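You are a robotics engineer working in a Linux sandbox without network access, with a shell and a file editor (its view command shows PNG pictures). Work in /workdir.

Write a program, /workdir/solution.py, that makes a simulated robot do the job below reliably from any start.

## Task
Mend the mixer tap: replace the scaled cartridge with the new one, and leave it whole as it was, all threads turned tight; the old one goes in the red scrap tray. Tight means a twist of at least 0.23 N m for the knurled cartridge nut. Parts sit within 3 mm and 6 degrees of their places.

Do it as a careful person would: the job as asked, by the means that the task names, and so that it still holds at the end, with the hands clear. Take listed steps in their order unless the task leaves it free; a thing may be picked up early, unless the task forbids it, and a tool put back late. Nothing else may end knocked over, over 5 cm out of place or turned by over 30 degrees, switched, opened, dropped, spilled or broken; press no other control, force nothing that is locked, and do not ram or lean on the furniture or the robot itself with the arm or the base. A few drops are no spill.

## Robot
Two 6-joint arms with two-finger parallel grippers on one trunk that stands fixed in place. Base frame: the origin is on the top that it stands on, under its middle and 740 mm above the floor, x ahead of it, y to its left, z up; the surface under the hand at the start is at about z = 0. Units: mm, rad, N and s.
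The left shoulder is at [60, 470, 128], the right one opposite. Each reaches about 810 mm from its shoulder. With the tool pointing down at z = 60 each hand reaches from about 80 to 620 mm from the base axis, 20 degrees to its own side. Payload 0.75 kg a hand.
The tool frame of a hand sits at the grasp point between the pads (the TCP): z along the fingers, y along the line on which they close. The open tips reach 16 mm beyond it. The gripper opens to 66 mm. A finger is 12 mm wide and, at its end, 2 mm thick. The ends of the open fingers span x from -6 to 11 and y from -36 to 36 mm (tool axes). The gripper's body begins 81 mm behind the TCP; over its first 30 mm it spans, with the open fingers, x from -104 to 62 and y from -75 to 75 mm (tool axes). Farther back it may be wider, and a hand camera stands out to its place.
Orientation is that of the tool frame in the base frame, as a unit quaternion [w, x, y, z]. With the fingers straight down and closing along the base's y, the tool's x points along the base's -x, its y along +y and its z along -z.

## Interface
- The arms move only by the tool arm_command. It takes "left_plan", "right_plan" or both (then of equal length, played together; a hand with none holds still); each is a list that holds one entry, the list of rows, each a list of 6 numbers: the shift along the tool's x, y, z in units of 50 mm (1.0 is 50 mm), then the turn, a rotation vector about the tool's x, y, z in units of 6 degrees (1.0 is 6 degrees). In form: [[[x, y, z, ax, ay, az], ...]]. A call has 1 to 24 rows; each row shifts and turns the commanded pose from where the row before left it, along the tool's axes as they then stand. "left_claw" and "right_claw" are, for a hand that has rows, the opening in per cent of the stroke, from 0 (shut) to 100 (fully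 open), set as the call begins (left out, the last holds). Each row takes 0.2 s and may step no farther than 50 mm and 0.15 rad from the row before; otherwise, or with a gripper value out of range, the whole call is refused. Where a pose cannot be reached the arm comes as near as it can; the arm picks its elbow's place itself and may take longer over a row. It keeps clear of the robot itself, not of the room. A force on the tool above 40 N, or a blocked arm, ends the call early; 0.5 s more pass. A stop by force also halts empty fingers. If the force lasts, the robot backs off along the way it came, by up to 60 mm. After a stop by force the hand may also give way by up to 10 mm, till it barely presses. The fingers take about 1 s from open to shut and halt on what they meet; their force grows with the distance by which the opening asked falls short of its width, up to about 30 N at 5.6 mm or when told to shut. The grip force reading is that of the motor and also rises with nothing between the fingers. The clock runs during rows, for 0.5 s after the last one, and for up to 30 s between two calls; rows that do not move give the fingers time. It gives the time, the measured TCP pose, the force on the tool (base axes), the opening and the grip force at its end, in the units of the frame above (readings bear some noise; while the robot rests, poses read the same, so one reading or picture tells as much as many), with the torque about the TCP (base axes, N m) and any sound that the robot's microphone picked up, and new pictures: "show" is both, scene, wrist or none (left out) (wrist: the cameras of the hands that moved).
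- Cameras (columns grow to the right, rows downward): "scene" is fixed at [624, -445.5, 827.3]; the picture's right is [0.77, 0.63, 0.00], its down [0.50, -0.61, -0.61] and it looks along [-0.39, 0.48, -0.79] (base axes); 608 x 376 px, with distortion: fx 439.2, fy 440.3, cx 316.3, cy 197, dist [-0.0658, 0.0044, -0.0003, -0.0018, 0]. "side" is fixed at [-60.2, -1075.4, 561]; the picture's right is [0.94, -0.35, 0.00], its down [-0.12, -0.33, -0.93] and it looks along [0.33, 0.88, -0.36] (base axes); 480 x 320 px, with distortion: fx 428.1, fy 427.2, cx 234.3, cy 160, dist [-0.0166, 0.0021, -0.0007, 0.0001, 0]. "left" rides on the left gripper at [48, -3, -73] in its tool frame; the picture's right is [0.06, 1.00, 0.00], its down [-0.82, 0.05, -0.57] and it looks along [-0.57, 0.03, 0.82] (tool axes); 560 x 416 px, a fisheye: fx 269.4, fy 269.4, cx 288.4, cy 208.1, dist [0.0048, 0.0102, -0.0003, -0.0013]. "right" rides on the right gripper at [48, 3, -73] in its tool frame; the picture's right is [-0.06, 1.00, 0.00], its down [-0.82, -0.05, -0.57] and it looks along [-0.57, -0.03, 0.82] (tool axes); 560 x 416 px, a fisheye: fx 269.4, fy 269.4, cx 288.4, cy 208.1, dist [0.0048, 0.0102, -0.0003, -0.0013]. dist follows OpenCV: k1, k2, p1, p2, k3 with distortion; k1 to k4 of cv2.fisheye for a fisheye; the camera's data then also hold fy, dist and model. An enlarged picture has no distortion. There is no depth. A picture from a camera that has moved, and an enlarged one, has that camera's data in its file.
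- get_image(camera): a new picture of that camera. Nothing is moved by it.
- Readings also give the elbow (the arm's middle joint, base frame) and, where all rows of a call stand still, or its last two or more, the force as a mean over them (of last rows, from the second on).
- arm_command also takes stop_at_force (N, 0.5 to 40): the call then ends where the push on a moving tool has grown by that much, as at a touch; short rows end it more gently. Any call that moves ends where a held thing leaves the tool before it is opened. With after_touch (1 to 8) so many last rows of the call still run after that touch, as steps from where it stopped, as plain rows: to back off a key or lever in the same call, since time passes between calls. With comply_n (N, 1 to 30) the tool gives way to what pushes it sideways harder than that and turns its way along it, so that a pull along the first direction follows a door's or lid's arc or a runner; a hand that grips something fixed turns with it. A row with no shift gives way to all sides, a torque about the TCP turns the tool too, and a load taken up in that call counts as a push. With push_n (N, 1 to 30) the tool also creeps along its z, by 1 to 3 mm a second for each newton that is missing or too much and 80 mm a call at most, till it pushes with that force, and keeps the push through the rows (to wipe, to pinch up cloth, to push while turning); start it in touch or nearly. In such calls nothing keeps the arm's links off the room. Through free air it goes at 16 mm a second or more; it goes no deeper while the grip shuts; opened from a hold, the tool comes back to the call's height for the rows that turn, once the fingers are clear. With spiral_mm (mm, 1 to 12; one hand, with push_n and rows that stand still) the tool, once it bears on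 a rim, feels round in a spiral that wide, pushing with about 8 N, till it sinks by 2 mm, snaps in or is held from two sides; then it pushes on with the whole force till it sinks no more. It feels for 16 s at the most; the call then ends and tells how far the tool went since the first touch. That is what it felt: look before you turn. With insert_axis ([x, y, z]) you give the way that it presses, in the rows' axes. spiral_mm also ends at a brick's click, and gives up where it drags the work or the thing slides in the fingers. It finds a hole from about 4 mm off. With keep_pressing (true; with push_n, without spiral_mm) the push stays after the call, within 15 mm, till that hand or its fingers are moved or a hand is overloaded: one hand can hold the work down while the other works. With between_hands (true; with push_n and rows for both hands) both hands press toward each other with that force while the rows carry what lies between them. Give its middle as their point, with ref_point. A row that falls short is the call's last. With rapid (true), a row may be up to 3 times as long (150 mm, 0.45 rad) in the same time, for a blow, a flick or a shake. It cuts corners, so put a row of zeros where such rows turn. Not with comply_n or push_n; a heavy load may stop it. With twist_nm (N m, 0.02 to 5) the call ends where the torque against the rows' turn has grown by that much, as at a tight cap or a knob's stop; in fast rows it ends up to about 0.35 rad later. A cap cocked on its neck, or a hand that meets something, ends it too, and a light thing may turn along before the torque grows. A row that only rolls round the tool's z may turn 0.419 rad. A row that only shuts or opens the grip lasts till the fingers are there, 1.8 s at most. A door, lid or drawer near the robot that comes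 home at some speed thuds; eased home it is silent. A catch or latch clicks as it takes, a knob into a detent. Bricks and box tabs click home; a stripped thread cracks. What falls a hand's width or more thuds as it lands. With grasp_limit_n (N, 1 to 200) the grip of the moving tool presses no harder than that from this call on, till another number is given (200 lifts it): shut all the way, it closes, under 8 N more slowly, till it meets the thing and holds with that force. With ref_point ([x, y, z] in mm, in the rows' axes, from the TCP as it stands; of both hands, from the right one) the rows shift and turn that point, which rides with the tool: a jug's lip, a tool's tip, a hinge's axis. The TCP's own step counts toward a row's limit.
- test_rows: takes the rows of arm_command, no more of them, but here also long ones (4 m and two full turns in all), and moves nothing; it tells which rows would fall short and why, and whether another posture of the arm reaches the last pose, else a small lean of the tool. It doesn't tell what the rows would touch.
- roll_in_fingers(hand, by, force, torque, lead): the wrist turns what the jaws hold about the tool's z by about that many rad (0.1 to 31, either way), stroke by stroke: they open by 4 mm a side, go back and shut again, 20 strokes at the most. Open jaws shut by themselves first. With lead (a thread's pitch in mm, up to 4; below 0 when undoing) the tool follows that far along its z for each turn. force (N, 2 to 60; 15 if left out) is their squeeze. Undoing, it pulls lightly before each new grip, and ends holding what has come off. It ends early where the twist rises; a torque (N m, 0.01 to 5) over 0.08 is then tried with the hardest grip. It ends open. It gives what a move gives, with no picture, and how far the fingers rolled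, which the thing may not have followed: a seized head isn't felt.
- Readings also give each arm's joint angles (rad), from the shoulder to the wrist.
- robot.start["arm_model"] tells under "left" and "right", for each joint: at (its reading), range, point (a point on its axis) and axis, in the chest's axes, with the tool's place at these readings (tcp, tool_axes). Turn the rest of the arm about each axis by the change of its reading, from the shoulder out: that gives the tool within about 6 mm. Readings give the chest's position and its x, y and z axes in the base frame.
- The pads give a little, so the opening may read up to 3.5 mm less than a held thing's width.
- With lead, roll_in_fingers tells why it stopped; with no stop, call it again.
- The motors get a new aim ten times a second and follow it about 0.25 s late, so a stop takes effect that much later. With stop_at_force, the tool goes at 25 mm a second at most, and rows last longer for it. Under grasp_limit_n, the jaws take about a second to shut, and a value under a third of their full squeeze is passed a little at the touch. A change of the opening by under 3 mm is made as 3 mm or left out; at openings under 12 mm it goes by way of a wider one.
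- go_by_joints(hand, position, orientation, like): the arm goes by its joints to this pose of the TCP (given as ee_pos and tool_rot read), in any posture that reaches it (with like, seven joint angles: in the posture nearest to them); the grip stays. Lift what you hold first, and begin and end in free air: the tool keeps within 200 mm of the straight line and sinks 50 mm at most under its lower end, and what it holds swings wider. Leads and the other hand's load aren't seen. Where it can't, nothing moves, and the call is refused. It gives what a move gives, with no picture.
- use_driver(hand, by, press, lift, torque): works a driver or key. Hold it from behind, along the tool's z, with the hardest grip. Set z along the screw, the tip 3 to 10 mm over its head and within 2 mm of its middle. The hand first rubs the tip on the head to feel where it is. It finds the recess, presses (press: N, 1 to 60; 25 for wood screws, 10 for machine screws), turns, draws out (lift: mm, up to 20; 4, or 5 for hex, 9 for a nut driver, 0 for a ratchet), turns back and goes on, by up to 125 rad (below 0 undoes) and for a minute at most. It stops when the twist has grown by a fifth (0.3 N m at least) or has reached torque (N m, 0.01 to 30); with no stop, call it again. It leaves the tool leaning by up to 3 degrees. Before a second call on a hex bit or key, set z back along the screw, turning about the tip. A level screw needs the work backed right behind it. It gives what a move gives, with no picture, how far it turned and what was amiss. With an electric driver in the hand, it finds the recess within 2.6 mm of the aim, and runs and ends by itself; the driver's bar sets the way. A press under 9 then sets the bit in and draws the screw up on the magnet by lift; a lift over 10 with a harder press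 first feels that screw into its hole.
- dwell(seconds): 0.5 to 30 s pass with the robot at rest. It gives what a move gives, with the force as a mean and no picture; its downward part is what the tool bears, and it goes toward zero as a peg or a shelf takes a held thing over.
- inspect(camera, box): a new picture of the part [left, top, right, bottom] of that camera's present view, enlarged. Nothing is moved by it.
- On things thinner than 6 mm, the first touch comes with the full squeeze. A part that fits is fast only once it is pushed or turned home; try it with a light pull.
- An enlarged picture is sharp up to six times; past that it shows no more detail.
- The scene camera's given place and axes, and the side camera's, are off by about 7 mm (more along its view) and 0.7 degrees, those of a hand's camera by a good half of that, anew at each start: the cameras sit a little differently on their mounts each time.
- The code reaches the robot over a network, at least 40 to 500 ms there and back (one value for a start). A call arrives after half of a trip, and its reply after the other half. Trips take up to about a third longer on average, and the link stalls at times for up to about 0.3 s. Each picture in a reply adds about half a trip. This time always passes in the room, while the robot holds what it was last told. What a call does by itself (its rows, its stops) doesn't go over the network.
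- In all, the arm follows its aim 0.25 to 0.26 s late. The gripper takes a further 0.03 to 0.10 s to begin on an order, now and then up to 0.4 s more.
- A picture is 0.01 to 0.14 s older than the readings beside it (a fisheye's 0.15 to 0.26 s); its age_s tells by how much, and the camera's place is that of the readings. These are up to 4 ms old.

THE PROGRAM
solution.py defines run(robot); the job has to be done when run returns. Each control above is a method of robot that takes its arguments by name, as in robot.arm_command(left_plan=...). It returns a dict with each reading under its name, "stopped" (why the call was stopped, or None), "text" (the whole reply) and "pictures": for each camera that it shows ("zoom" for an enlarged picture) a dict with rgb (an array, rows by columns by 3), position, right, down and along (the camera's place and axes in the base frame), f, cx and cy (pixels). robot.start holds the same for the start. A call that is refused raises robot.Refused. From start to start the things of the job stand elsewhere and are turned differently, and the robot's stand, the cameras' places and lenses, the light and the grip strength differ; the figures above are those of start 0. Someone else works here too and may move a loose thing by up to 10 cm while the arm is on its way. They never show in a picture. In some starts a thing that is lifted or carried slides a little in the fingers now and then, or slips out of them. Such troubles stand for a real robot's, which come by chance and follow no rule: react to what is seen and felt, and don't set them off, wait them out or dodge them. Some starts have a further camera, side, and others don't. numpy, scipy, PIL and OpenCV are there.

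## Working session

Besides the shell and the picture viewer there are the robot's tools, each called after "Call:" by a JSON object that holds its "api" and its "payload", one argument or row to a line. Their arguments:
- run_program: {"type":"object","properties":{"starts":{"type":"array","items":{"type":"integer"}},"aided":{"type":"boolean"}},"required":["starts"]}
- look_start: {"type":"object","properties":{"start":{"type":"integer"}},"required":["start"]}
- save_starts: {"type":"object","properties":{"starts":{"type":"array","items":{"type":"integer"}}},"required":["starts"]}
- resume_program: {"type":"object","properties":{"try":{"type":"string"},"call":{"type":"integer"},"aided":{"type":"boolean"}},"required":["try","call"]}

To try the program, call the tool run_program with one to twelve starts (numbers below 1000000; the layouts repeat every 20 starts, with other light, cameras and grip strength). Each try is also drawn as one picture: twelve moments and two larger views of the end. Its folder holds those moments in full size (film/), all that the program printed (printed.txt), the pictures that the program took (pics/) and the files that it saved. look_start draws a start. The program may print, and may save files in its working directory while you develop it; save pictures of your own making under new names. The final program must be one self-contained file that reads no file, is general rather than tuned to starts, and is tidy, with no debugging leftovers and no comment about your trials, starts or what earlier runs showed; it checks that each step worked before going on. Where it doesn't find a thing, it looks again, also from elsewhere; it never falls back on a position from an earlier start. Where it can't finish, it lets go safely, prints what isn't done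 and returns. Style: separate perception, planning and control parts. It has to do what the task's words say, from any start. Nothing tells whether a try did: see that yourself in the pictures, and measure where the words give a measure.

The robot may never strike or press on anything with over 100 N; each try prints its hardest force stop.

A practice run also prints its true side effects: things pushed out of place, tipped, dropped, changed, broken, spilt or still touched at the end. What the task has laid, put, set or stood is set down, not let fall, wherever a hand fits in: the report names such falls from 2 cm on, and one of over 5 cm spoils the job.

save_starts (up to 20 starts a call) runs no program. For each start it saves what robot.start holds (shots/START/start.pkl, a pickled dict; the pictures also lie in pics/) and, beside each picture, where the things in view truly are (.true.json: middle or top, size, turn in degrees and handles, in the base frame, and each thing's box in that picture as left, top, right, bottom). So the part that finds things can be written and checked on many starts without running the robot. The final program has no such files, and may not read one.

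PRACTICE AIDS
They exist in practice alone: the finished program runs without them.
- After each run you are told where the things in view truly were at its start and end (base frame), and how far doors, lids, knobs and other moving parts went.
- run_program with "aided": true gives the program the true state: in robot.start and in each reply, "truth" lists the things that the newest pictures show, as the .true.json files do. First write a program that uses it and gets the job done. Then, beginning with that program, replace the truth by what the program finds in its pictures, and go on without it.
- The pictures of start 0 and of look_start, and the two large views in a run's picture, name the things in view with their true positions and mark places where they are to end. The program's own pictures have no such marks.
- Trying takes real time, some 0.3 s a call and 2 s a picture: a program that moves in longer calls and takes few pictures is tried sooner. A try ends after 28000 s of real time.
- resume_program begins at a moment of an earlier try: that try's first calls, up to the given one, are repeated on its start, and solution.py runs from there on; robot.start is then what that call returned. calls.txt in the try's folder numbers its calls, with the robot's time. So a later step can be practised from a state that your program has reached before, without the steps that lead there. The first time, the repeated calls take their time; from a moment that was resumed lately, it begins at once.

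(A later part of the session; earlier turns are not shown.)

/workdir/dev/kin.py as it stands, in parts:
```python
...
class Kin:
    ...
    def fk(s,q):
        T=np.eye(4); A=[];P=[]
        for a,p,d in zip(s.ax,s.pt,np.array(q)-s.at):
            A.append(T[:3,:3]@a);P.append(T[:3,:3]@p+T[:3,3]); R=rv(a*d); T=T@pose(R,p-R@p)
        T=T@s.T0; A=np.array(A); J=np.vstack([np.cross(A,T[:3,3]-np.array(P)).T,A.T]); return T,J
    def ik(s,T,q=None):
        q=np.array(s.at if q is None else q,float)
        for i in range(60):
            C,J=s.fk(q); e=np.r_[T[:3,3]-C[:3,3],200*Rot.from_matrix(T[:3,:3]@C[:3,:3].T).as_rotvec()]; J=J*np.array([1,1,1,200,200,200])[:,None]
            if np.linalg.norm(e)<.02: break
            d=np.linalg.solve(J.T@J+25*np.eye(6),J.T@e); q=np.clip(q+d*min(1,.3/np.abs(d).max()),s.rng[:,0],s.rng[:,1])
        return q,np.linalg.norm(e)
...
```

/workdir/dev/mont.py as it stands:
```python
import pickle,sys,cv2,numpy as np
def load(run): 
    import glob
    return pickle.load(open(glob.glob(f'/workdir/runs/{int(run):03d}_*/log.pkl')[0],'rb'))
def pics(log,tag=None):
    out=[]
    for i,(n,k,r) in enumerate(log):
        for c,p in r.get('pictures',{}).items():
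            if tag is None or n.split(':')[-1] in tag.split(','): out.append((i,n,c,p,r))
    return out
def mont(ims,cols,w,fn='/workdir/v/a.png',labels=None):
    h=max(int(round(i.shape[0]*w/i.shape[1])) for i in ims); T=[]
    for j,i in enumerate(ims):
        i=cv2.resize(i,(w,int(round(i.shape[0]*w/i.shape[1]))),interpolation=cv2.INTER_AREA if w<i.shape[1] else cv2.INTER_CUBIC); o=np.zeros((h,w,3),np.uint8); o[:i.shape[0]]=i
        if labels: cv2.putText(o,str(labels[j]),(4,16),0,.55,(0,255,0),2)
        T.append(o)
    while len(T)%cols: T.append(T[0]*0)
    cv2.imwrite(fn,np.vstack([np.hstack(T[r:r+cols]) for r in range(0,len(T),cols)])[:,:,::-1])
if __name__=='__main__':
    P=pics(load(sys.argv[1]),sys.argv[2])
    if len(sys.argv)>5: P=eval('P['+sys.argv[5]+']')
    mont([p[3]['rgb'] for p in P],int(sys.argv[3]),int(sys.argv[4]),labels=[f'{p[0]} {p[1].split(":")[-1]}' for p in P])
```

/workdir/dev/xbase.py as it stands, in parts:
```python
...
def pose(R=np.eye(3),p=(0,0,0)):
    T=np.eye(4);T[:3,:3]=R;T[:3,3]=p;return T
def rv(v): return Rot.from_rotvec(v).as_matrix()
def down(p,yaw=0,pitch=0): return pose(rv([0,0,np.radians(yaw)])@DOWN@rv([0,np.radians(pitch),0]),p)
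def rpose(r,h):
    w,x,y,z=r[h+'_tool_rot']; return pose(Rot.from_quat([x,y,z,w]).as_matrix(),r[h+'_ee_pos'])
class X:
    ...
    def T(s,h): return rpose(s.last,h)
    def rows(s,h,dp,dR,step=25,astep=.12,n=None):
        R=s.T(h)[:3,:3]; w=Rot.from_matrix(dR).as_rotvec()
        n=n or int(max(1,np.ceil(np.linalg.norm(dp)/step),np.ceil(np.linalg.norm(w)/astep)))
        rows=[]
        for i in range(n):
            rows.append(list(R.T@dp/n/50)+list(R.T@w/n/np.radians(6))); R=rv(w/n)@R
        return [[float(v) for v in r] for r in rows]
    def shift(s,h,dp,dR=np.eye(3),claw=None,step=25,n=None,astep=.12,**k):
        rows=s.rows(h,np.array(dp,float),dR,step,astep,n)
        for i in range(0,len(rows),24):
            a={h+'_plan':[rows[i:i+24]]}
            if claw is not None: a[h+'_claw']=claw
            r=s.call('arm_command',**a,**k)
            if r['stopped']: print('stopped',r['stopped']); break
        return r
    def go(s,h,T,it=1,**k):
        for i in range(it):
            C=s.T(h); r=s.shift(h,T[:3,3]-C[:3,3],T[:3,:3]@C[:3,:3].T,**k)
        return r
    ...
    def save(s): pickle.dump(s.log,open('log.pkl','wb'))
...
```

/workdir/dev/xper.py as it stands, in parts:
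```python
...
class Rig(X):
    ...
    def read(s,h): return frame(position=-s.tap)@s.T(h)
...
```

View /workdir/start0/pics/000_scene.png

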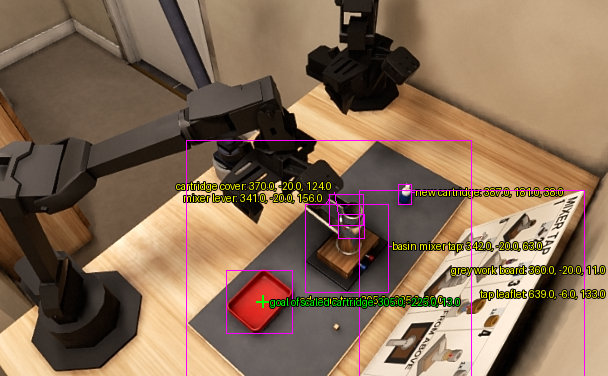

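```bash
cd /workdir/dev; python3 - <<'E'
from mont import *
import numpy as np
np.set_printoptions(precision=3,suppress=True,linewidth=200)
L=load(10)
for i,(n,k,r) in enumerate(L):
    if i>=len(L)-22 and n.startswith('arm'):
        s=r; print(i,n,str(k)[:110],s['clock'],s['left_ee_pos'],s['left_joint angles'],s['left_opening'],s['stopped'])
print(L[-1][2]['text'])
for run in (2,3,4):
    L=load(run); print(run,[(p[0],p[1],p[2]) for p in pics(L)][:60])
E
ls /workdir/v /workdir/pics
```

```text
28 arm_command: {'left_plan': [[[0, 0, -0.0014333333333333333, 0, 0, np.float64(-2.8647889756541156)], [0, 0, -0.0014333333333 146.8 [321.4, 26.9, 131.7] [1.054, 0.592, 0.0, 1.019, -0.04, 1.541, 2.686] 39.3 None
30 arm_command: {'left_plan': [[[-0.0030105378814363486, -0.003203915497178245, -0.09990331119212909, 0.0, 0.0, 0.0]]]} 148.1 [321.4, 26.9, 131.8] [1.054, 0.597, 0.0, 1.012, -0.04, 1.548, 2.693] 39.3 None
31 arm_command: {'left_plan': [[[0.0032932889188008073, 0.0029436794793459425, 0.09990239736472885, 0.0, 0.0, 0.0]]]} 149.1 [321.4, 26.9, 131.7] [1.054, 0.597, 0.0, 1.012, -0.04, 1.55, 2.693] 39.3 None
32 arm_command: {'left_plan': [[[0, 0, 0, 0, 0, 0], [0, 0, 0, 0, 0, 0], [0, 0, 0, 0, 0, 0], [0, 0, 0, 0, 0, 0], [0, 0, 0, 0, 0 151.2 [321.9, 26.1, 131.6] [1.054, 0.597, 0.0, 1.012, -0.044, 1.543, 2.697] 51.2 None
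33 arm_command: {'left_plan': [[[0, 0, 0.0, 0, 0, np.float64(3.681253833715539)], [0, 0, 0.0, 0, 0, np.float64(3.6812538337155 155.0 [321.4, 26.7, 131.5] [1.054, 0.595, 0.0, 1.014, -0.044, 1.545, -2.693] 51.2 None
34 arm_command: {'left_plan': [[[0, 0, 0, 0, 0, 0], [0, 0, 0, 0, 0, 0], [0, 0, 0, 0, 0, 0], [0, 0, 0, 0, 0, 0], [0, 0, 0, 0, 0 157.1 [321.8, 27.4, 131.6] [1.054, 0.595, 0.0, 1.014, -0.045, 1.548, -2.698] 39.3 None
35 arm_command: {'left_plan': [[[0, 0, -0.0014333333333333333, 0, 0, np.float64(-2.8647889756541156)], [0, 0, -0.0014333333333 159.3 [321.6, 28.6, 131.9] [1.052, 0.593, 0.0, 1.018, -0.045, 1.55, -0.908] 39.3 None
36 arm_command: {'left_plan': [[[0, 0, -0.0014333333333333333, 0, 0, np.float64(-2.8647889756541156)], [0, 0, -0.0014333333333 161.3 [320.9, 27.7, 132.1] [1.054, 0.593, 0.0, 1.016, -0.042, 1.55, 0.894] 39.3 None
37 arm_command: {'left_plan': [[[0, 0, -0.0014333333333333333, 0, 0, np.float64(-2.8647889756541156)], [0, 0, -0.0014333333333 163.2 [321.2, 27.4, 134.0] [1.056, 0.593, 0.0, 1.011, -0.045, 1.553, 2.7] 39.3 None
39 arm_command: {'left_plan': [[[-0.003268273807916926, -0.0035130344014613645, -0.09988481854421438, 0.0, 0.0, 0.0]]]} 164.5 [321.6, 26.7, 139.7] [1.056, 0.593, 0.0, 0.991, -0.045, 1.569, 2.702] 39.3 None
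40 arm_command: {'left_plan': [[[0.0031160057943332054, 0.0036581984108630724, 0.09988447372978662, 0.0, 0.0, 0.0]]]} 165.5 [321.9, 25.9, 137.9] [1.056, 0.593, 0.0, 0.998, -0.045, 1.559, 2.702] 39.3 None
41 arm_command: {'left_plan': [[[0, 0, 0, 0, 0, 0], [0, 0, 0, 0, 0, 0], [0, 0, 0, 0, 0, 0], [0, 0, 0, 0, 0, 0], [0, 0, 0, 0, 0 167.6 [321.9, 26.1, 135.5] [1.056, 0.593, 0.0, 1.005, -0.045, 1.55, 2.704] 51.2 None
42 arm_command: {'left_plan': [[[0, 0, 0.0, 0, 0, np.float64(3.686028482008296)], [0, 0, 0.0, 0, 0, np.float64(3.6860284820082 171.3 [320.9, 27.3, 133.6] [1.056, 0.592, 0.0, 1.014, -0.045, 1.552, -2.7] 51.2 None
43 arm_command: {'left_plan': [[[0, 0, 0, 0, 0, 0], [0, 0, 0, 0, 0, 0], [0, 0, 0, 0, 0, 0], [0, 0, 0, 0, 0, 0], [0, 0, 0, 0, 0 173.8 [321.3, 27.7, 133.8] [1.054, 0.593, 0.0, 1.012, -0.045, 1.552, -2.7] 39.3 None
44 arm_command: {'left_plan': [[[0, 0, -0.0014333333333333333, 0, 0, np.float64(-2.8647889756541156)], [0, 0, -0.0014333333333 176.1 [347.5, 45.2, 135.4] [1.002, 0.59, 0.0, 1.012, -0.068, 1.557, -1.077] 0.0 stopped in row 6 (left hand): the held thing left the tool; the commanded pose is now the measured one
45 arm_command: {'left_plan': [[[0, 0, -0.0014333333333333333, 0, 0, np.float64(-2.8647889756541156)], [0, 0, -0.0014333333333 178.0 [349.7, 46.9, 135.5] [0.998, 0.59, 0.0, 1.012, -0.07, 1.559, 0.709] 0.0 None
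46 arm_command: {'left_plan': [[[0, 0, -0.0014333333333333333, 0, 0, np.float64(-2.8647889756541156)], [0, 0, -0.0014333333333 180.1 [349.0, 45.9, 135.4] [0.998, 0.59, 0.0, 1.012, -0.066, 1.555, 2.513] 0.0 None
48 arm_command: {'left_plan': [[[-0.005210531840972601, -0.004380302038082195, -0.0997680475502522, 0.0, 0.0, 0.0]]]} 181.5 [348.6, 46.5, 136.2] [0.998, 0.59, 0.0, 1.009, -0.066, 1.562, 2.517] 0.0 None
49 arm_command: {'left_plan': [[[0.005624218914028055, 0.00423511062676838, 0.09975185211105668, 0.0, 0.0, 0.0]]]} 182.5 [348.9, 45.5, 135.6] [1.0, 0.59, 0.0, 1.012, -0.066, 1.553, 2.517] 0.0 None
clock: 182.5
left_ee_pos: [348.9, 45.5, 135.6]
left_tool_rot: [0.034, -0.687, 0.725, 0.001]
left_contact_force: [6.6, -9.3, 6.3]
left_wrist_torque: [0.25, 0.2, 0.02]
left_opening: 0.0
left_finger_force: 24.9
left_joint angles: [1.0, 0.59, 0.0, 1.012, -0.066, 1.553, 2.517]
left_elbow: [177.1, 288.0, 344.1]
right_ee_pos: [281.5, -128.1, 149.7]
right_tool_rot: [0.369, -0.561, 0.687, 0.278]
right_contact_force: [0.2, 0.7, -0.3]
right_wrist_torque: [0.0, 0.03, 0.04]
right_opening: 66.0
right_finger_force: 0.2
right_joint angles: [0.785, -0.161, 0.0, 2.33, 1.388, 0.449, -1.744]
right_elbow: [68.1, -462.1, 434.0]
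left joints allow a turn about the tool's z of: [5.585, -0.524]
chest position: [-0.3, 0.1, 127.8]
chest axes: [[1.0, 0.0, 0.0], [0.0, 1.0, 0.0], [0.0, 0.0, 1.0]]
/workdir/pics:

/workdir/v:
a.png
b.pngTraceback (most recent call last):
  File "<stdin>", line 10, in <module>
  File "/workdir/dev/mont.py", line 4, in load
    return pickle.load(open(glob.glob(f'/workdir/runs/{int(run):03d}_*/log.pkl')[0],'rb'))
                            ~~~~~~~~~~~~~~~~~~~~~~~~~~~~~~~~~~~~~~~~~~~~~~~~~~~~^^^
IndexError: list index out of range
```

```bash
cd /workdir; cat start0/pics/000_scene.true.json 2>/dev/null || cat shots/0/pics/*scene.true.json; python3 - <<'E'
import cv2,numpy as np
ims=[cv2.imread(f'/workdir/shots/{s}/pics/'+[f for f in sorted(__import__('os').listdir(f'/workdir/shots/{s}/pics')) if f.endswith('side.png') or f.endswith('scene.png')][-1]) for s in (0,2,4,11)]
ims=[cv2.resize(i,(720,480),interpolation=cv2.INTER_CUBIC) for i in ims]
cv2.imwrite('/workdir/v/a.png',np.vstack([np.hstack(ims[:2]),np.hstack(ims[2:])]))
E
```

```text
{"time_s": 0.0, "things": [{"name": "new cartridge", "centre": [387.0, 181.0, 38.0], "size": [25.0, 25.0, 58.0], "yaw": 24.0, "tilt": 0, "foot_top_z": [9.0, 67.0], "box": [398, 184, 411, 204]}, {"name": "cartridge cover", "centre": [370.0, -20.0, 124.0], "size": [48.0, 48.0, 34.0], "yaw": -90.0, "tilt": 0, "foot_top_z": [107.0, 141.0], "box": [338, 214, 364, 238]}, {"name": "mixer lever", "centre": [341.0, -20.0, 156.0], "size": [40.0, 98.0, 22.0], "yaw": -90.0, "tilt": 0, "foot_top_z": [145.0, 167.0], "box": [329, 194, 363, 225]}, {"name": "mixer scrap", "top": [305.0, -225.0, 13.0], "size": [104.0, 79.0], "yaw": -90.0}, {"name": "red scrap tray", "centre": [305.0, -225.0, 20.0], "size": [110.0, 85.0, 22.0], "yaw": -90.0, "tilt": 0, "foot_top_z":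 [9.0, 31.0], "box": [226, 270, 292, 333]}, {"name": "basin mixer tap", "centre": [342.0, -20.0, 63.0], "size": [150.0, 167.0, 108.0], "yaw": -90.0, "tilt": 0, "foot_top_z": [9.0, 117.0], "box": [305, 204, 388, 292]}, {"name": "grey work board", "centre": [360.0, -20.0, 11.0], "size": [660.0, 280.0, 22.0], "yaw": -90.0, "tilt": 0, "foot_top_z": [0.0, 22.0], "box": [186, 140, 471, 400]}, {"name": "tap leaflet", "centre": [639.0, -6.0, 133.0], "size": [420.0, 193.0, 265.0], "yaw": -90.0, "tilt": 0, "foot_top_z": [0.0, 265.0], "box": [359, 190, 584, 401]}]}
```

View /workdir/v/a.png

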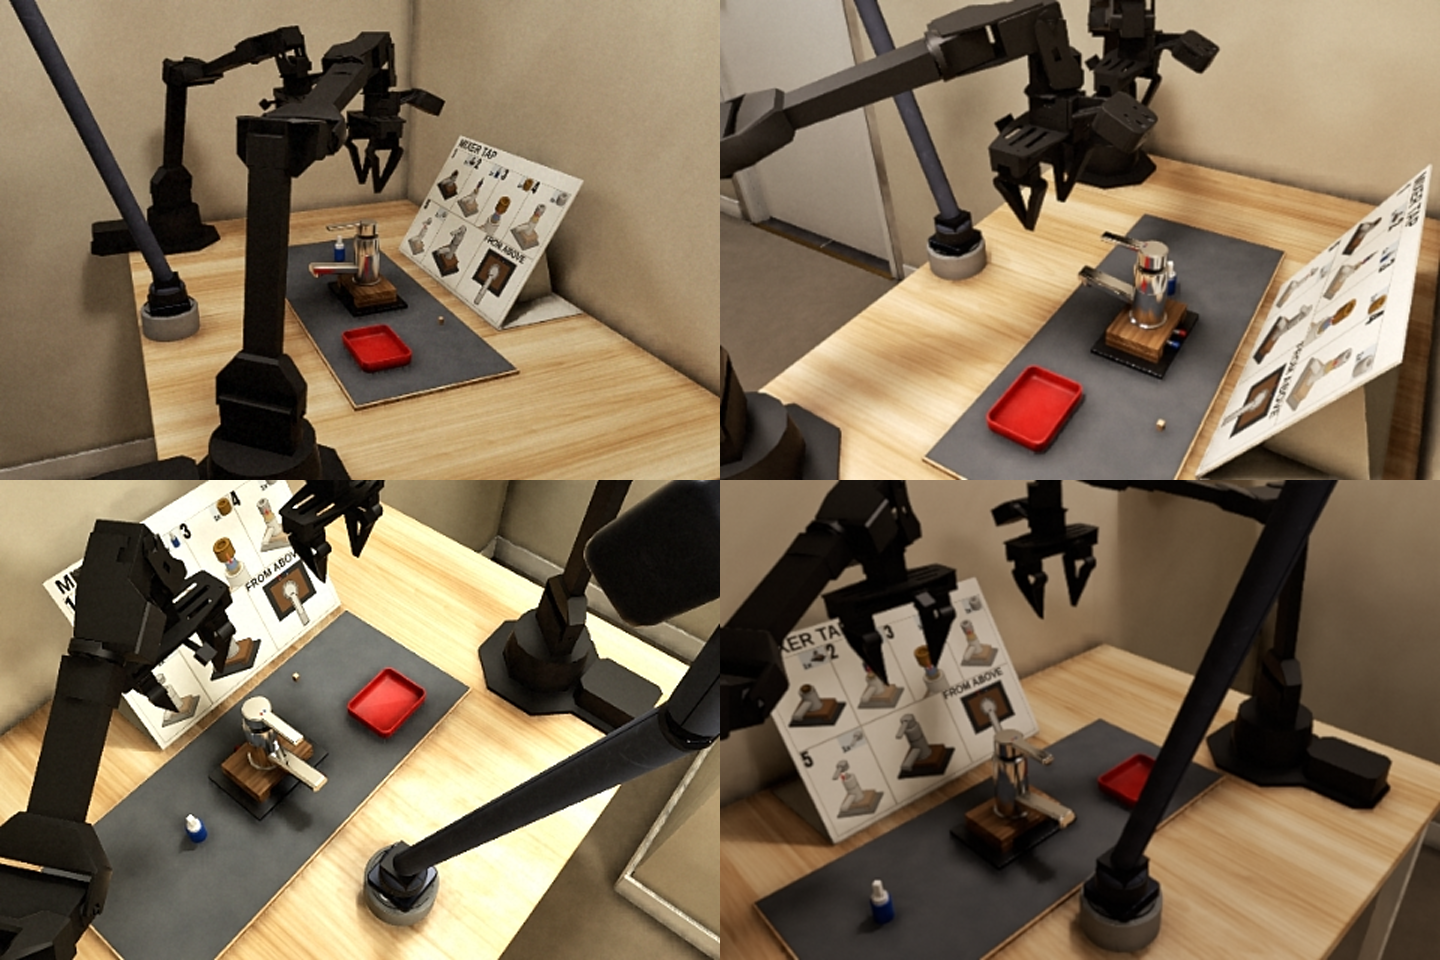

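```bash
cd /workdir/dev; sed -n '/^class Kin/,/^if __name__/p' kin.py | head -n -1 > kinc.py
cat > e7.py <<'E'
def run(robot):
    x=X(robot); out=[]
    try:
        for h,s in (('left',1),('right',-1)):
            K=Kin(robot.start,h)
            x.go(h,down([330,s*110,215],-s*50))
            seq=[.002]*14+[-.002]*28+[.002]*28+[-.008]*7+[.008]*7+[-.03,.03,-.03,.03] if h=='left' else [.004]*8+[-.004]*16+[.004]*16+[-.03,.03,-.03,.03]
            for d in seq:
                q=K.q(x.last,h); T,J=K.fk(q); v=J@(np.ones(6)*d)
                x.shift(h,v[:3],rv(v[3:]),n=1)
            x.go(h,down([250,s*300,250],0))
    finally: x.save()
E
cat xbase.py kinc.py e7.py > ../solution.py
```

```text
(no output)
```

Call:
{"api": "run_program", "payload": {
  "starts": [16,3]
}}

```text
start 16: the program ran to its end; ended at 139 s after 136 calls; force stops 0; side effects: none; picture: runs/011_start16/film.png
truly, at the start (base frame, mm): new cartridge middle [317.0, 202.0, 38.0], turned -78.0 degrees; cartridge cover middle [320.0, 30.0, 124.0], turned -90.0 degrees; mixer lever middle [291.0, 30.0, 156.0], turned -90.0 degrees; mixer scrap top [255.0, -175.0, 13.0], turned -90.0 degrees; basin mixer tap middle [292.0, 30.0, 63.0], turned -90.0 degrees; red scrap tray middle [255.0, -175.0, 20.0], turned -90.0 degrees; grey work board middle [310.0, 30.0, 11.0], turned -90.0 degrees; tap leaflet middle [591.0, 32.0, 133.0], turned -90.0 degrees
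truly, at the end (base frame, mm): new cartridge middle [317.0, 202.0, 38.0], turned -78.0 degrees; cartridge cover middle [320.0, 30.0, 124.0], turned -90.0 degrees; mixer lever middle [291.0, 30.0, 156.0], turned -90.0 degrees; mixer scrap top [255.0, -175.0, 13.0], turned -90.0 degrees; red scrap tray middle [255.0, -175.0, 20.0], turned -90.0 degrees; basin mixer tap middle [292.0, 30.0, 63.0], turned -90.0 degrees; grey work board middle [310.0, 30.0, 11.0], turned -90.0 degrees

start 3: the program ran to its end; ended at 148 s after 136 calls; force stops 0; side effects: none; picture: runs/011_start3/film.png
truly, at the start (base frame, mm): new cartridge middle [301.0, 169.0, 38.0], turned 121.0 degrees; cartridge cover middle [270.0, 30.0, 124.0], turned -90.0 degrees; mixer lever middle [241.0, 30.0, 156.0], turned -90.0 degrees; mixer scrap top [205.0, -175.0, 13.0], turned -90.0 degrees; basin mixer tap middle [242.0, 30.0, 63.0], turned -90.0 degrees; red scrap tray middle [205.0, -175.0, 20.0], turned -90.0 degrees; grey work board middle [260.0, 30.0, 11.0], turned -90.0 degrees; tap leaflet middle [523.0, -12.0, 133.0], turned -89.0 degrees
truly, at the end (base frame, mm): new cartridge middle [301.0, 169.0, 38.0], turned 121.0 degrees; cartridge cover middle [270.0, 30.0, 124.0], turned -90.0 degrees; mixer lever middle [241.0, 30.0, 156.0], turned -90.0 degrees; mixer scrap top [205.0, -175.0, 13.0], turned -90.0 degrees; red scrap tray middle [205.0, -175.0, 20.0], turned -90.0 degrees; basin mixer tap middle [242.0, 30.0, 63.0], turned -90.0 degrees; grey work board middle [260.0, 30.0, 11.0], turned -90.0 degrees; tap leaflet middle [523.0, -12.0, 133.0], turned -89.0 degrees
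```

```bash
cd /workdir/dev; cat > mont.py.new <<'E'
E
rm mont.py.new
python3 - <<'E'
import re
s=open('mont.py').read()
s=s.replace("""def load(run): 
    import glob
    return pickle.load(open(glob.glob(f'/workdir/runs/{int(run):03d}_*/log.pkl')[0],'rb'))""","""def load(run,start=None):
    import glob
    if isinstance(run,str) and '_' in run: run,start=run.split('_')
    return pickle.load(open(sorted(glob.glob(f'/workdir/runs/{int(run):03d}_start{"*" if start is None else start}/log.pkl'))[0],'rb'))""")
open('mont.py','w').write(s)
E
cat > t_fric.py <<'E'
from kin import *
from mont import *
ims=[]
def plot(xs,ys,lab,w=300,h=230):
    im=np.full((h,w,3),255,np.uint8); xs=np.array(xs);ys=np.array(ys)
    X=(xs-xs.min())/(np.ptp(xs)+1e-9)*(w-20)+10; Y=h-10-(ys-ys.min())/(np.ptp(ys)+1e-9)*(h-40)
    P=np.c_[X,Y].astype(np.int32); cv2.polylines(im,[P],False,(0,0,255))
    for p in P: cv2.circle(im,tuple(p.tolist()),2,(0,0,0),-1)
    cv2.putText(im,lab,(2,12),0,.4,(200,0,0)); cv2.putText(im,'x %.1f..%.1f y %.2f..%.2f'%(xs.min(),xs.max(),ys.min(),ys.max()),(2,26),0,.4,(200,0,0)); return im
for st in (16,3):
  L=load(11,st)
  for h in ('left',):
    K=Kin(L[0][2],h); C=rpose(L[0][2],h); prev=L[0][2]; D=[]
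    for n,k,r in L[1:]:
        if h+'_plan' in k:
            R=rpose(prev,h)[:3,:3]; rows=k[h+'_plan'][0]
            for row in rows:
                row=np.array(row); w=R@row[3:]*np.radians(6); C=pose(rv(w)@C[:3,:3],C[:3,3]+R@row[:3]*50); R=rv(w)@R
            if len(rows)==1:
                q=K.q(r,h); T,J=K.fk(q); M=rpose(r,h)
                e=np.r_[C[:3,3]-M[:3,3],Rot.from_matrix(C[:3,:3]@M[:3,:3].T).as_rotvec()]
                if not D: M0=M;J0=J
                m=np.r_[M[:3,3]-M0[:3,3],Rot.from_matrix(M[:3,:3]@M0[:3,:3].T).as_rotvec()]
                w=np.r_[np.array(r[h+'_contact_force'])/1000,r[h+'_wrist_torque']]
                D.append(np.r_[np.linalg.solve(J0,m),np.linalg.solve(J,e),J.T@w])
        prev=r
    D=np.array(D)
    ims+=[plot((D[:,j]+D[:,6+j])*1e3,D[:,j]*1e3,f'{st} j{j} q vs cmd') for j in range(6)]
    ims+=[plot(D[:,6+j]*1e3,D[:,12+j],f'{st} j{j} tau vs offset') for j in range(6)]
mont(ims,6,300)
E
python3 t_fric.py
```

```text
(no output)
```

View /workdir/v/a.png

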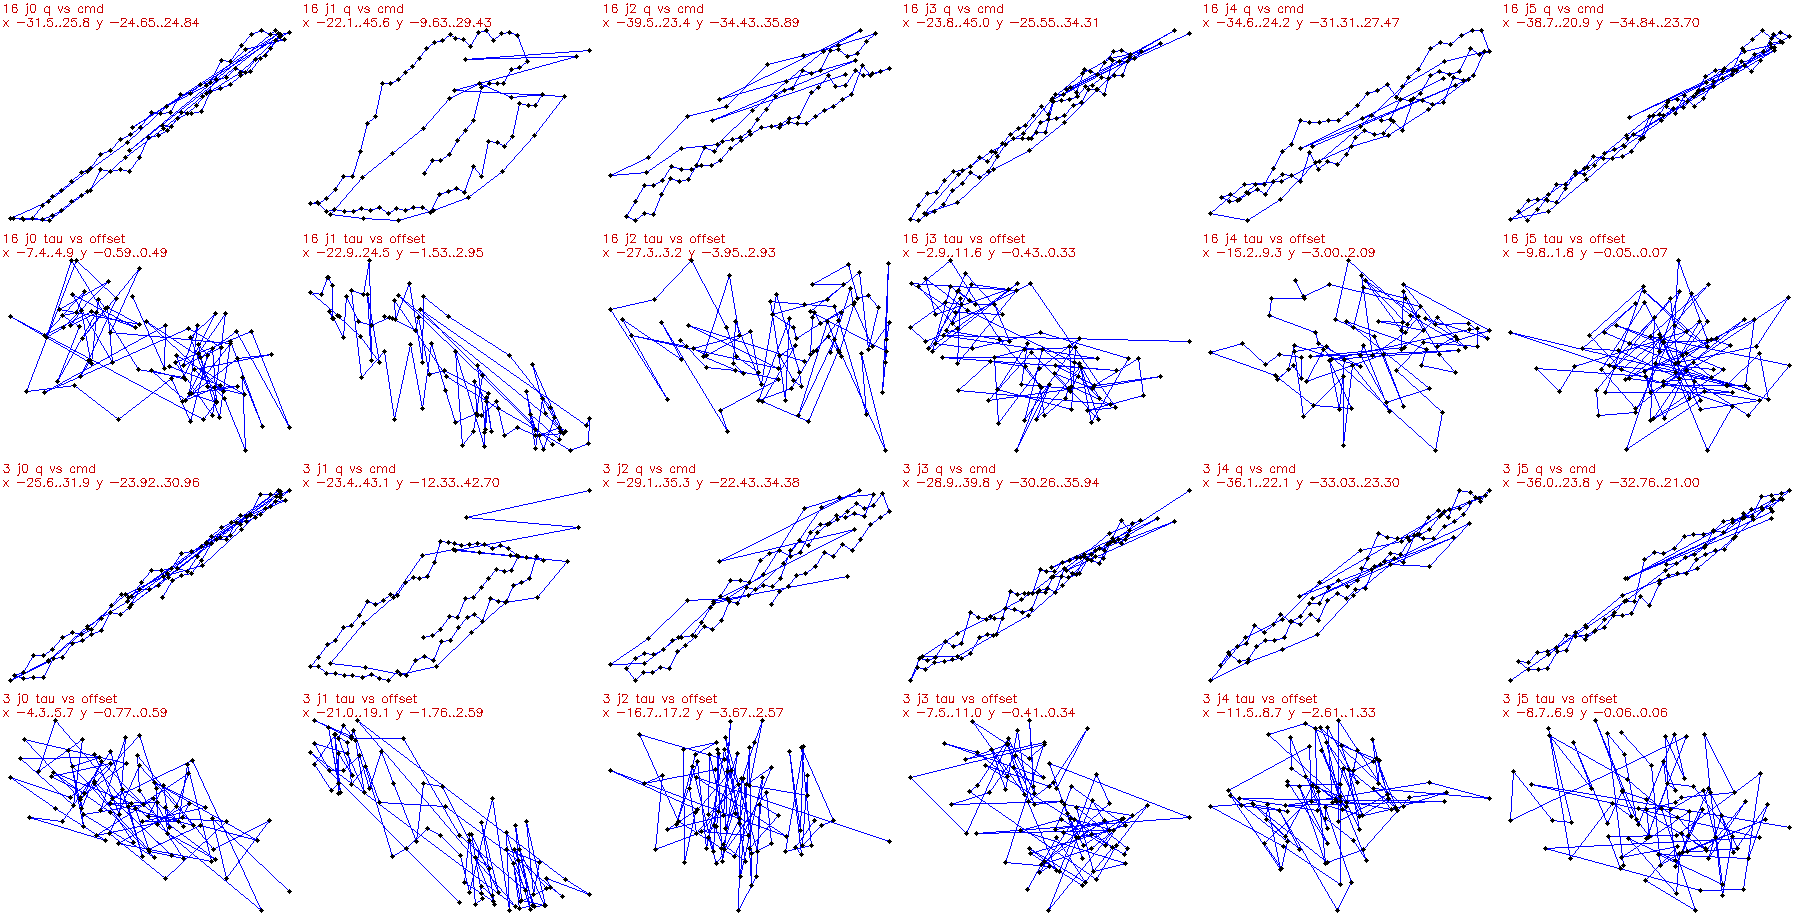

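```bash
cd /workdir/dev; cat > t_fric.py <<'E'
from kin import *
from mont import *
ims=[]
def plot(xs,ys,lab,w=300,h=230):
    im=np.full((h,w,3),255,np.uint8); xs=np.array(xs);ys=np.array(ys)
    X=(xs-xs.min())/(np.ptp(xs)+1e-9)*(w-20)+10; Y=h-10-(ys-ys.min())/(np.ptp(ys)+1e-9)*(h-40)
    P=np.c_[X,Y].astype(np.int32); cv2.polylines(im,[P],False,(0,0,255))
    for p in P: cv2.circle(im,tuple(p.tolist()),2,(0,0,0),-1)
    cv2.putText(im,lab,(2,12),0,.4,(200,0,0)); cv2.putText(im,'x %.1f..%.1f y %.2f..%.2f'%(xs.min(),xs.max(),ys.min(),ys.max()),(2,26),0,.4,(200,0,0)); return im
for st in (16,3):
  L=load(11,st)
  for h in ('left','right'):
    K=Kin(L[0][2],h); prev=L[0][2]; D=[]; c=np.zeros(6)
    for n,k,r in L[1:]:
        if h+'_plan' in k:
            R=rpose(prev,h)[:3,:3]; rows=k[h+'_plan'][0]
            if len(rows)==1:
                row=np.array(rows[0]); T,J=K.fk(K.q(prev,h)); c=c+np.linalg.solve(J,np.r_[R@row[:3]*50,R@row[3:]*np.radians(6)])
                D.append(np.r_[K.q(r,h),c,r[h+'_ee_pos'],r[h+'_contact_force'],r[h+'_wrist_torque']])
        prev=r
    D=np.array(D)
    ims+=[plot(D[:,6+j]*1e3,(D[:,j]-D[0,j])*1e3,f'{st} {h} j{j} q vs cmd') for j in range(6)]
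    if st==16 and h=='left':
        for d in D[:48:2]: print(np.round((d[:6]-D[0,:6])*1e3),round(d[6]*1e3),d[12:])
mont(ims,6,300)
E
python3 t_fric.py
```

```text
[0. 0. 0. 0. 0. 0.] 2 [328.4  111.5  215.     0.4   -0.1    2.4    0.25   0.23   0.  ]
[3. 3. 0. 2. 2. 4.] 6 [326.9  110.3  213.4   -3.7    6.2   -1.3   -0.23  -0.3   -0.01]
[ 5.  7.  0. 11.  7.  2.] 10 [324.7  109.8  211.6   -2.4    3.5   -1.    -0.29  -0.27  -0.01]
[10. 12.  3. 11.  9. 11.] 14 [321.8  108.7  208.4    0.1    1.     3.2    0.06  -0.02   0.  ]
[13. 21.  7. 16. 18. 14.] 18 [319.2  108.6  203.7    3.    -3.4    4.8    0.36   0.14  -0.02]
[19. 21. 19. 18. 16. 14.] 22 [315.9  108.9  200.    -2.5    3.4   -1.8   -0.15  -0.23   0.01]
[24. 23. 19. 19. 19. 21.] 26 [313.4  107.5  199.2   -1.     1.2    2.2    0.08  -0.06   0.01]
[24. 30. 19. 28. 26. 23.] 26 [311.5  107.2  196.2   -2.7    4.7   -0.8    0.25   0.28  -0.02]
[24. 30. 17. 25. 25. 23.] 22 [312.1  106.9  196.5   -4.9    5.1   -4.2    0.12   0.19   0.  ]
[20. 30. 14. 21. 23. 16.] 18 [314.6  107.3  197.3   -2.4    3.    -3.4    0.22   0.27   0.  ]
[17. 30. 14. 14. 18. 12.] 14 [317.5  108.6  197.6    0.    -1.    -2.7    0.22   0.28   0.05]
[12. 30. 10. 12.  7.  5.] 10 [321.6  107.9  198.8    1.7   -3.3   -2.8   -0.05   0.05   0.03]
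[ 8. 28.  0.  7. 11.  0.] 6 [324.3  108.4  201.9    2.5   -4.6   -1.2    0.11   0.2    0.02]
[ 5. 28. -2.  5.  5. -2.] 2 [326.9  108.7  203.4    2.2   -3.8   -2.8    0.04   0.19   0.02]
[ 0. 23. -6.  2.  4. -9.] -2 [329.6  109.3  206.     1.3   -2.9   -4.4    0.06   0.13   0.  ]
[ -2.  19. -11.  -3.   0. -12.] -6 [332.   110.   208.8    2.6   -4.1   -4.2    0.16   0.21   0.  ]
[ -7.  17. -14.  -8.  -2. -16.] -10 [334.8  111.   211.     2.4   -2.4   -3.6    0.17   0.24   0.  ]
[-11.  10. -16.  -8. -10. -21.] -14 [337.6  111.2  215.2    3.9   -5.4   -1.7    0.16   0.26  -0.02]
[-16.   0. -16. -12. -19. -23.] -18 [340.1  112.   219.6    6.9   -8.7    1.8    0.21   0.28   0.05]
[-21.  -2. -23. -15. -23. -30.] -22 [343.5  112.6  222.9    7.1   -8.7    1.8    0.2    0.29   0.01]
[-25.  -5. -30. -21. -26. -33.] -26 [346.2  112.9  226.    -0.7   -0.9   -5.1   -0.23  -0.07   0.02]
[-25.  -5. -35. -24. -24. -30.] -26 [347.4  112.8  227.9    8.1   -9.3    3.1    0.32   0.2    0.01]
[-25.  -5. -34. -22. -24. -30.] -22 [346.7  113.   228.     9.5  -11.1    5.1    0.12  -0.02  -0.02]
[-21.  -7. -21. -17. -24. -24.] -18 [343.4  113.4  224.2    6.3   -7.7    3.4    0.11  -0.06  -0.01]
```

View /workdir/v/a.png

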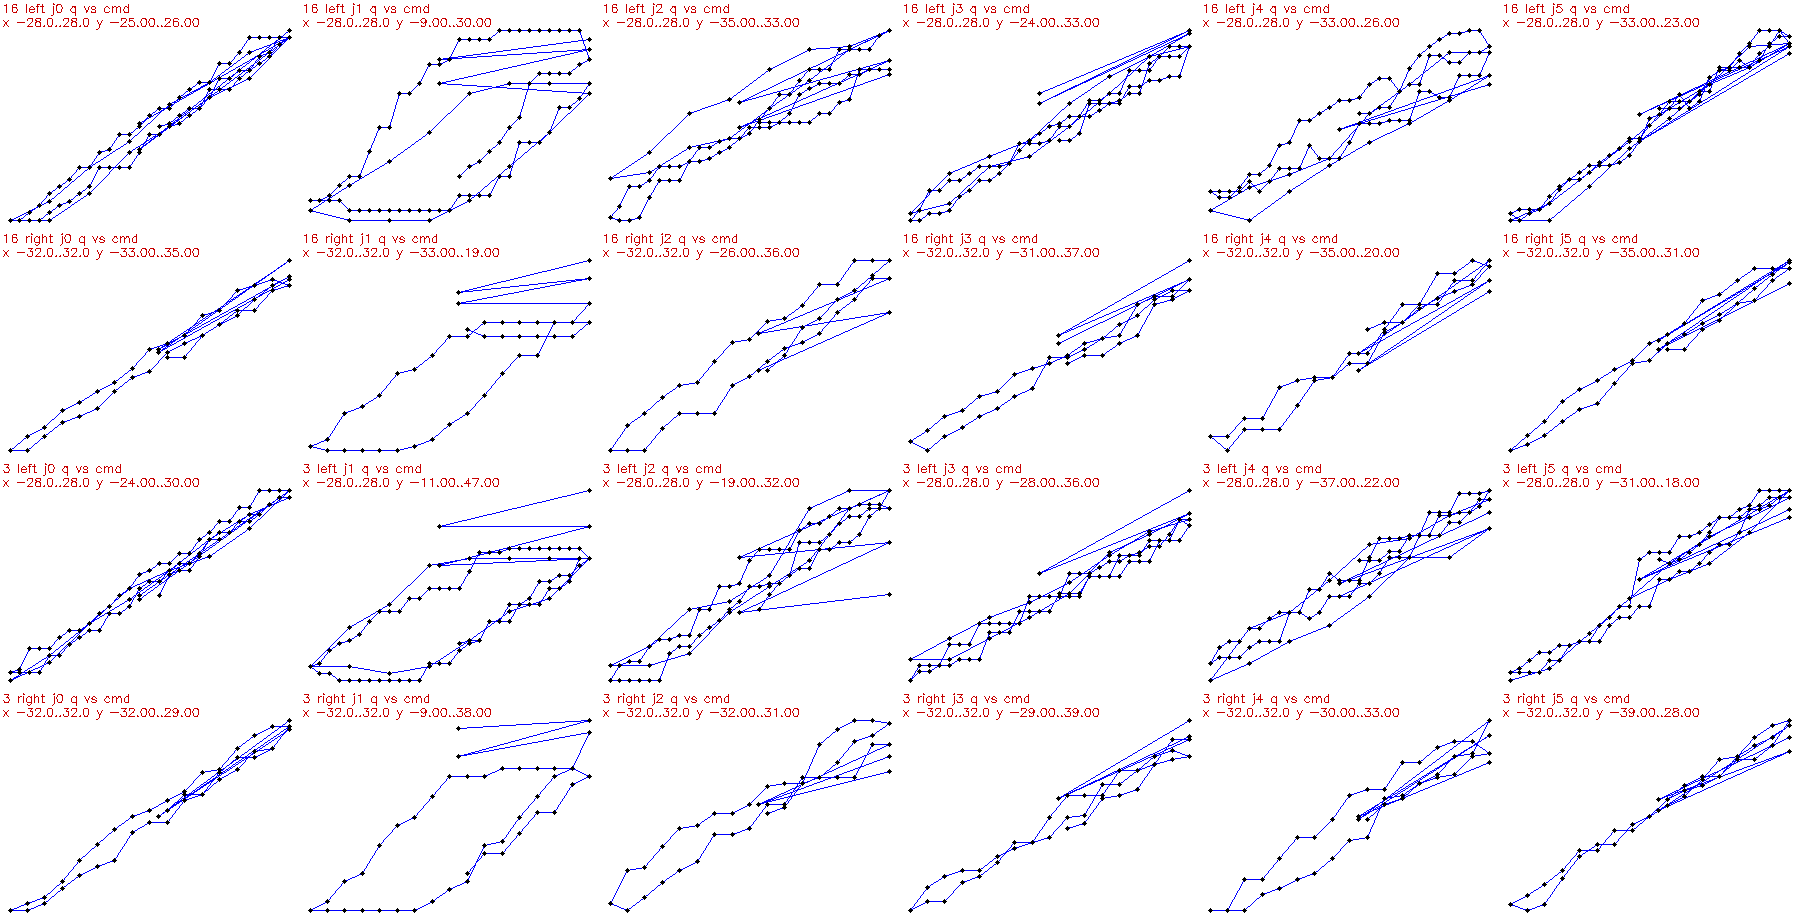

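```bash
cd /workdir/dev; python3 - <<'E'
from kin import *
from mont import *
for st,h in ((3,'left'),(16,'right')):
    L=load(11,st); K=Kin(L[0][2],h); C=rpose(L[0][2],h); prev=L[0][2]; o=[]
    for n,k,r in L[1:]:
        if h+'_plan' in k:
            R=rpose(prev,h)[:3,:3]; rows=k[h+'_plan'][0]
            for row in rows:
                row=np.array(row); w=R@row[3:]*np.radians(6); C=pose(rv(w)@C[:3,:3],C[:3,3]+R@row[:3]*50); R=rv(w)@R
            M=rpose(r,h)
            o.append(f"{r['clock']} n{len(rows)} C{C[:3,3]} M-C {M[:3,3]-C[:3,3]} {1e3*Rot.from_matrix(M[:3,:3]@C[:3,:3].T).as_rotvec().round(3)} dq {np.round(1e3*(K.q(r,h)-K.ik(C,K.q(r,h))[0]))} F {r[h+'_contact_force']} {r['stopped'] or ''}")
        prev=r
    print('\n'.join(o[:2]+o[-14:]))
print(L[-3][2]['text'])
E
```

```text
2.3 n8 C[330. 110. 215.] M-C [0.7 2.9 3. ] [ 3.  5. 11.] dq [-5. -2. -7.  2. 14.  5.] F [-4.1, 4.2, 0.5] 
3.5 n1 C[328.62 109.67 213.51] M-C [2.18 1.43 3.99] [-5. -4.  8.] dq [-6. -4. -8. -0.  5.  3.] F [0.9, 1.0, 2.9] 
81.1 n1 C[344.94 111.36 228.64] M-C [-1.64  1.44 -9.94] [24. 23.  3.] dq [ 0. 15. 11.  3.  9.  1.] F [2.4, -3.1, -3.6] 
82.3 n1 C[350.46 112.83 234.78] M-C [-2.06  0.17 -8.58] [17. 19.  1.] dq [ 1. 10. 15.  3.  1.  6.] F [6.1, -7.4, 1.2] 
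83.3 n1 C[345.01 111.22 228.5 ] M-C [ 0.69  1.28 -1.9 ] [ 7. -0.  4.] dq [-2.  2.  6. -5. -2.  1.] F [4.0, -3.5, -0.9] 
84.3 n1 C[339.55 109.65 222.25] M-C [0.15 1.25 2.95] [ -3. -10.   2.] dq [ 1. -8.  1. -6. -2.  2.] F [-0.1, 0.5, 0.5] 
85.3 n1 C[334.08 108.16 216.05] M-C [-0.48  1.24  5.15] [ -7. -15.   1.] dq [  3. -14.   5.  -7.  -5.   3.] F [-0.1, -0.6, 3.1] 
86.3 n1 C[328.57 106.8  209.94] M-C [0.43 1.4  6.06] [ -9. -14.  -0.] dq [  0. -15.   4.  -7.  -4.  -0.] F [0.8, -1.0, 2.4] 
87.3 n1 C[323.   105.57 203.93] M-C [1.2  2.43 5.27] [-8. -8. -1.] dq [ -3. -14.   3.  -2.   0.  -4.] F [0.6, 2.0, 1.3] 
88.3 n1 C[317.39 104.45 198.06] M-C [0.61 2.35 5.54] [-12. -14.  -2.] dq [ -3. -19.  10.  -4.  -8.  -4.] F [-0.5, -0.3, 2.4] 
89.3 n1 C[311.73 103.48 192.27] M-C [-0.13  1.62  5.03] [ -8. -13.  -2.] dq [ -0. -15.   7.  -5.  -7.  -1.] F [-1.0, 1.5, 1.3] 
90.3 n1 C[333.16 106.56 213.58] M-C [ -1.96   2.64 -11.28] [28. 25.  8.] dq [-1. 11. 20.  2.  4.  7.] F [3.0, -2.5, -4.3] 
91.3 n1 C[311.91 102.3  191.44] M-C [ 2.09 -0.2   4.96] [ -9. -19.  -6.] dq [ 0. -8. -5. -9. -4. -5.] F [-0.1, -0.4, 3.0] 
92.3 n1 C[333.42 105.47 212.9 ] M-C [ -1.12   1.03 -11.3 ] [30. 21.  6.] dq [ 1. 20.  7. -2. 10.  7.] F [1.3, -2.3, -3.1] 
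93.4 n1 C[312.09 101.18 190.68] M-C [ 2.11 -1.58  5.12] [ -9. -11.  -7.] dq [  1.   0. -17.  -5.   4.  -7.] F [1.2, -0.6, 2.9] 
96.1 n9 C[247.89 301.58 244.88] M-C [ 1.51 -3.58  3.52] [ 7. -8. -5.] dq [ 16.  12. -21. -10.  10.   9.] F [4.9, -4.4, 2.2] 
93.3 n8 C[ 329.8 -110.2  215.7] M-C [ 0.6  1.5 -5.4] [-15.  14.  -2.] dq [-0. 18. -8.  4.  9.  2.] F [10.2, 14.2, 4.1] 
94.2 n1 C[ 327.   -109.59  212.73] M-C [ 2.1   0.59 -4.33] [-3.  8. -2.] dq [-5. 12. -1.  5. -1. -2.] F [8.4, 12.3, 4.4] 
124.2 n1 C[ 330.42 -108.81  214.7 ] M-C [ 0.48 -1.49  5.6 ] [17. -5. -5.] dq [ -5. -15.   4.   7.  -5.  -0.] F [-1.0, -1.8, 2.4] 
125.2 n1 C[ 327.66 -108.14  211.69] M-C [ 0.34 -1.16  5.31] [16. -8. -5.] dq [ -2. -16.   6.   3.  -9.   2.] F [-1.7, -2.4, 2.1] 
126.2 n1 C[ 324.89 -107.52  208.69] M-C [ 0.61 -1.68  5.71] [12. -8. -3.] dq [ -3. -15.   6.   2.  -4.   1.] F [0.5, -0.2, 1.9] 
127.1 n1 C[ 322.1  -106.93  205.73] M-C [ 0.7  -1.47  5.37] [14. -8. -1.] dq [ -4. -13.   4.   2.  -5.   1.] F [1.7, 0.5, 3.0] 
128.1 n1 C[ 319.31 -106.37  202.8 ] M-C [ 0.69 -1.83  5.2 ] [12. -7. -3.] dq [ -4. -13.   3.  -1.  -4.   0.] F [-2.4, -2.9, 0.5] 
129.0 n1 C[ 316.5  -105.84  199.89] M-C [ 0.6  -1.46  5.51] [18. -5. -4.] dq [ -4. -17.   6.   6.  -8.   0.] F [0.3, 0.1, 2.8] 
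130.0 n1 C[ 313.68 -105.35  197.  ] M-C [ 0.32 -0.95  3.9 ] [11. -4. -4.] dq [ -2. -12.   7.   5.  -5.   1.] F [-3.6, -4.4, -2.2] 
130.9 n1 C[ 310.84 -104.9   194.16] M-C [ 0.06 -1.3   4.54] [14. -8. -4.] dq [ -1. -16.  10.   0.  -9.   2.] F [1.5, 0.5, 2.1] 
131.9 n1 C[ 307.99 -104.49  191.33] M-C [ 0.41 -1.21  4.67] [13. -9. -4.] dq [ -2. -15.   6.   2.  -7.   2.] F [-0.7, -0.9, 0.6] 
132.9 n1 C[ 329.39 -107.41  212.36] M-C [ -2.79  -0.39 -10.66] [-18.  22.  -3.] dq [ 2. 13. 19.  7. -2.  6.] F [3.2, 3.8, -3.2] 
133.8 n1 C[ 308.08 -103.43  190.39] M-C [0.32 2.43 5.81] [ 17. -16.  -1.] dq [  4. -11.  -5.  -1. -10.   4.] F [-0.4, 0.0, 1.9] 
135.0 n1 C[ 329.58 -106.31  211.65] M-C [-0.48  1.21 -8.65] [-11.  16.  -2.] dq [ 1. 13.  8.  6. -4.  3.] F [1.5, 0.2, -4.5] 
136.0 n1 C[ 308.26 -102.15  189.44] M-C [2.04 1.25 4.66] [ 20. -11.   3.] dq [ -2.  -9.  -3.   1. -10.  -4.] F [0.1, -1.4, 2.0] 
138.5 n9 C[ 247.96 -301.25  245.34] M-C [-0.26  4.95  3.56] [-4. -9.  8.] dq [ 23.   9. -20.  -9.   9.  17.] F [5.6, 5.4, 3.4] 
clock: 135.0
left_ee_pos: [248.3, 298.4, 246.2]
left_tool_rot: [-0.011, 0.003, 1.0, 0.003]
left_contact_force: [-0.1, -0.5, 0.3]
left_wrist_torque: [-0.02, 0.04, 0.0]
left_opening: 66.0
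left_finger_force: 0.0
left_joint angles: [0.731, -0.33, 0.0, 1.852, 0.012, 1.641, 0.726]
left_elbow: [30.1, 497.0, 430.9]
right_ee_pos: [329.1, -105.1, 203.0]
right_tool_rot: [-0.014, -0.422, 0.906, 0.002]
right_contact_force: [1.5, 0.2, -4.5]
right_wrist_torque: [0.19, -0.03, -0.01]
right_opening: 66.0
right_finger_force: 0.1
right_joint angles: [0.929, 0.347, 0.0, 1.18, 0.017, 1.637, 0.056]
right_elbow: [154.9, -342.9, 390.0]
right joints allow a turn about the tool's z of: [2.967, -2.967]
chest position: [-0.3, 0.1, 127.8]
chest axes: [[1.0, 0.0, 0.0], [0.0, 1.0, 0.0], [0.0, 0.0, 1.0]]
```

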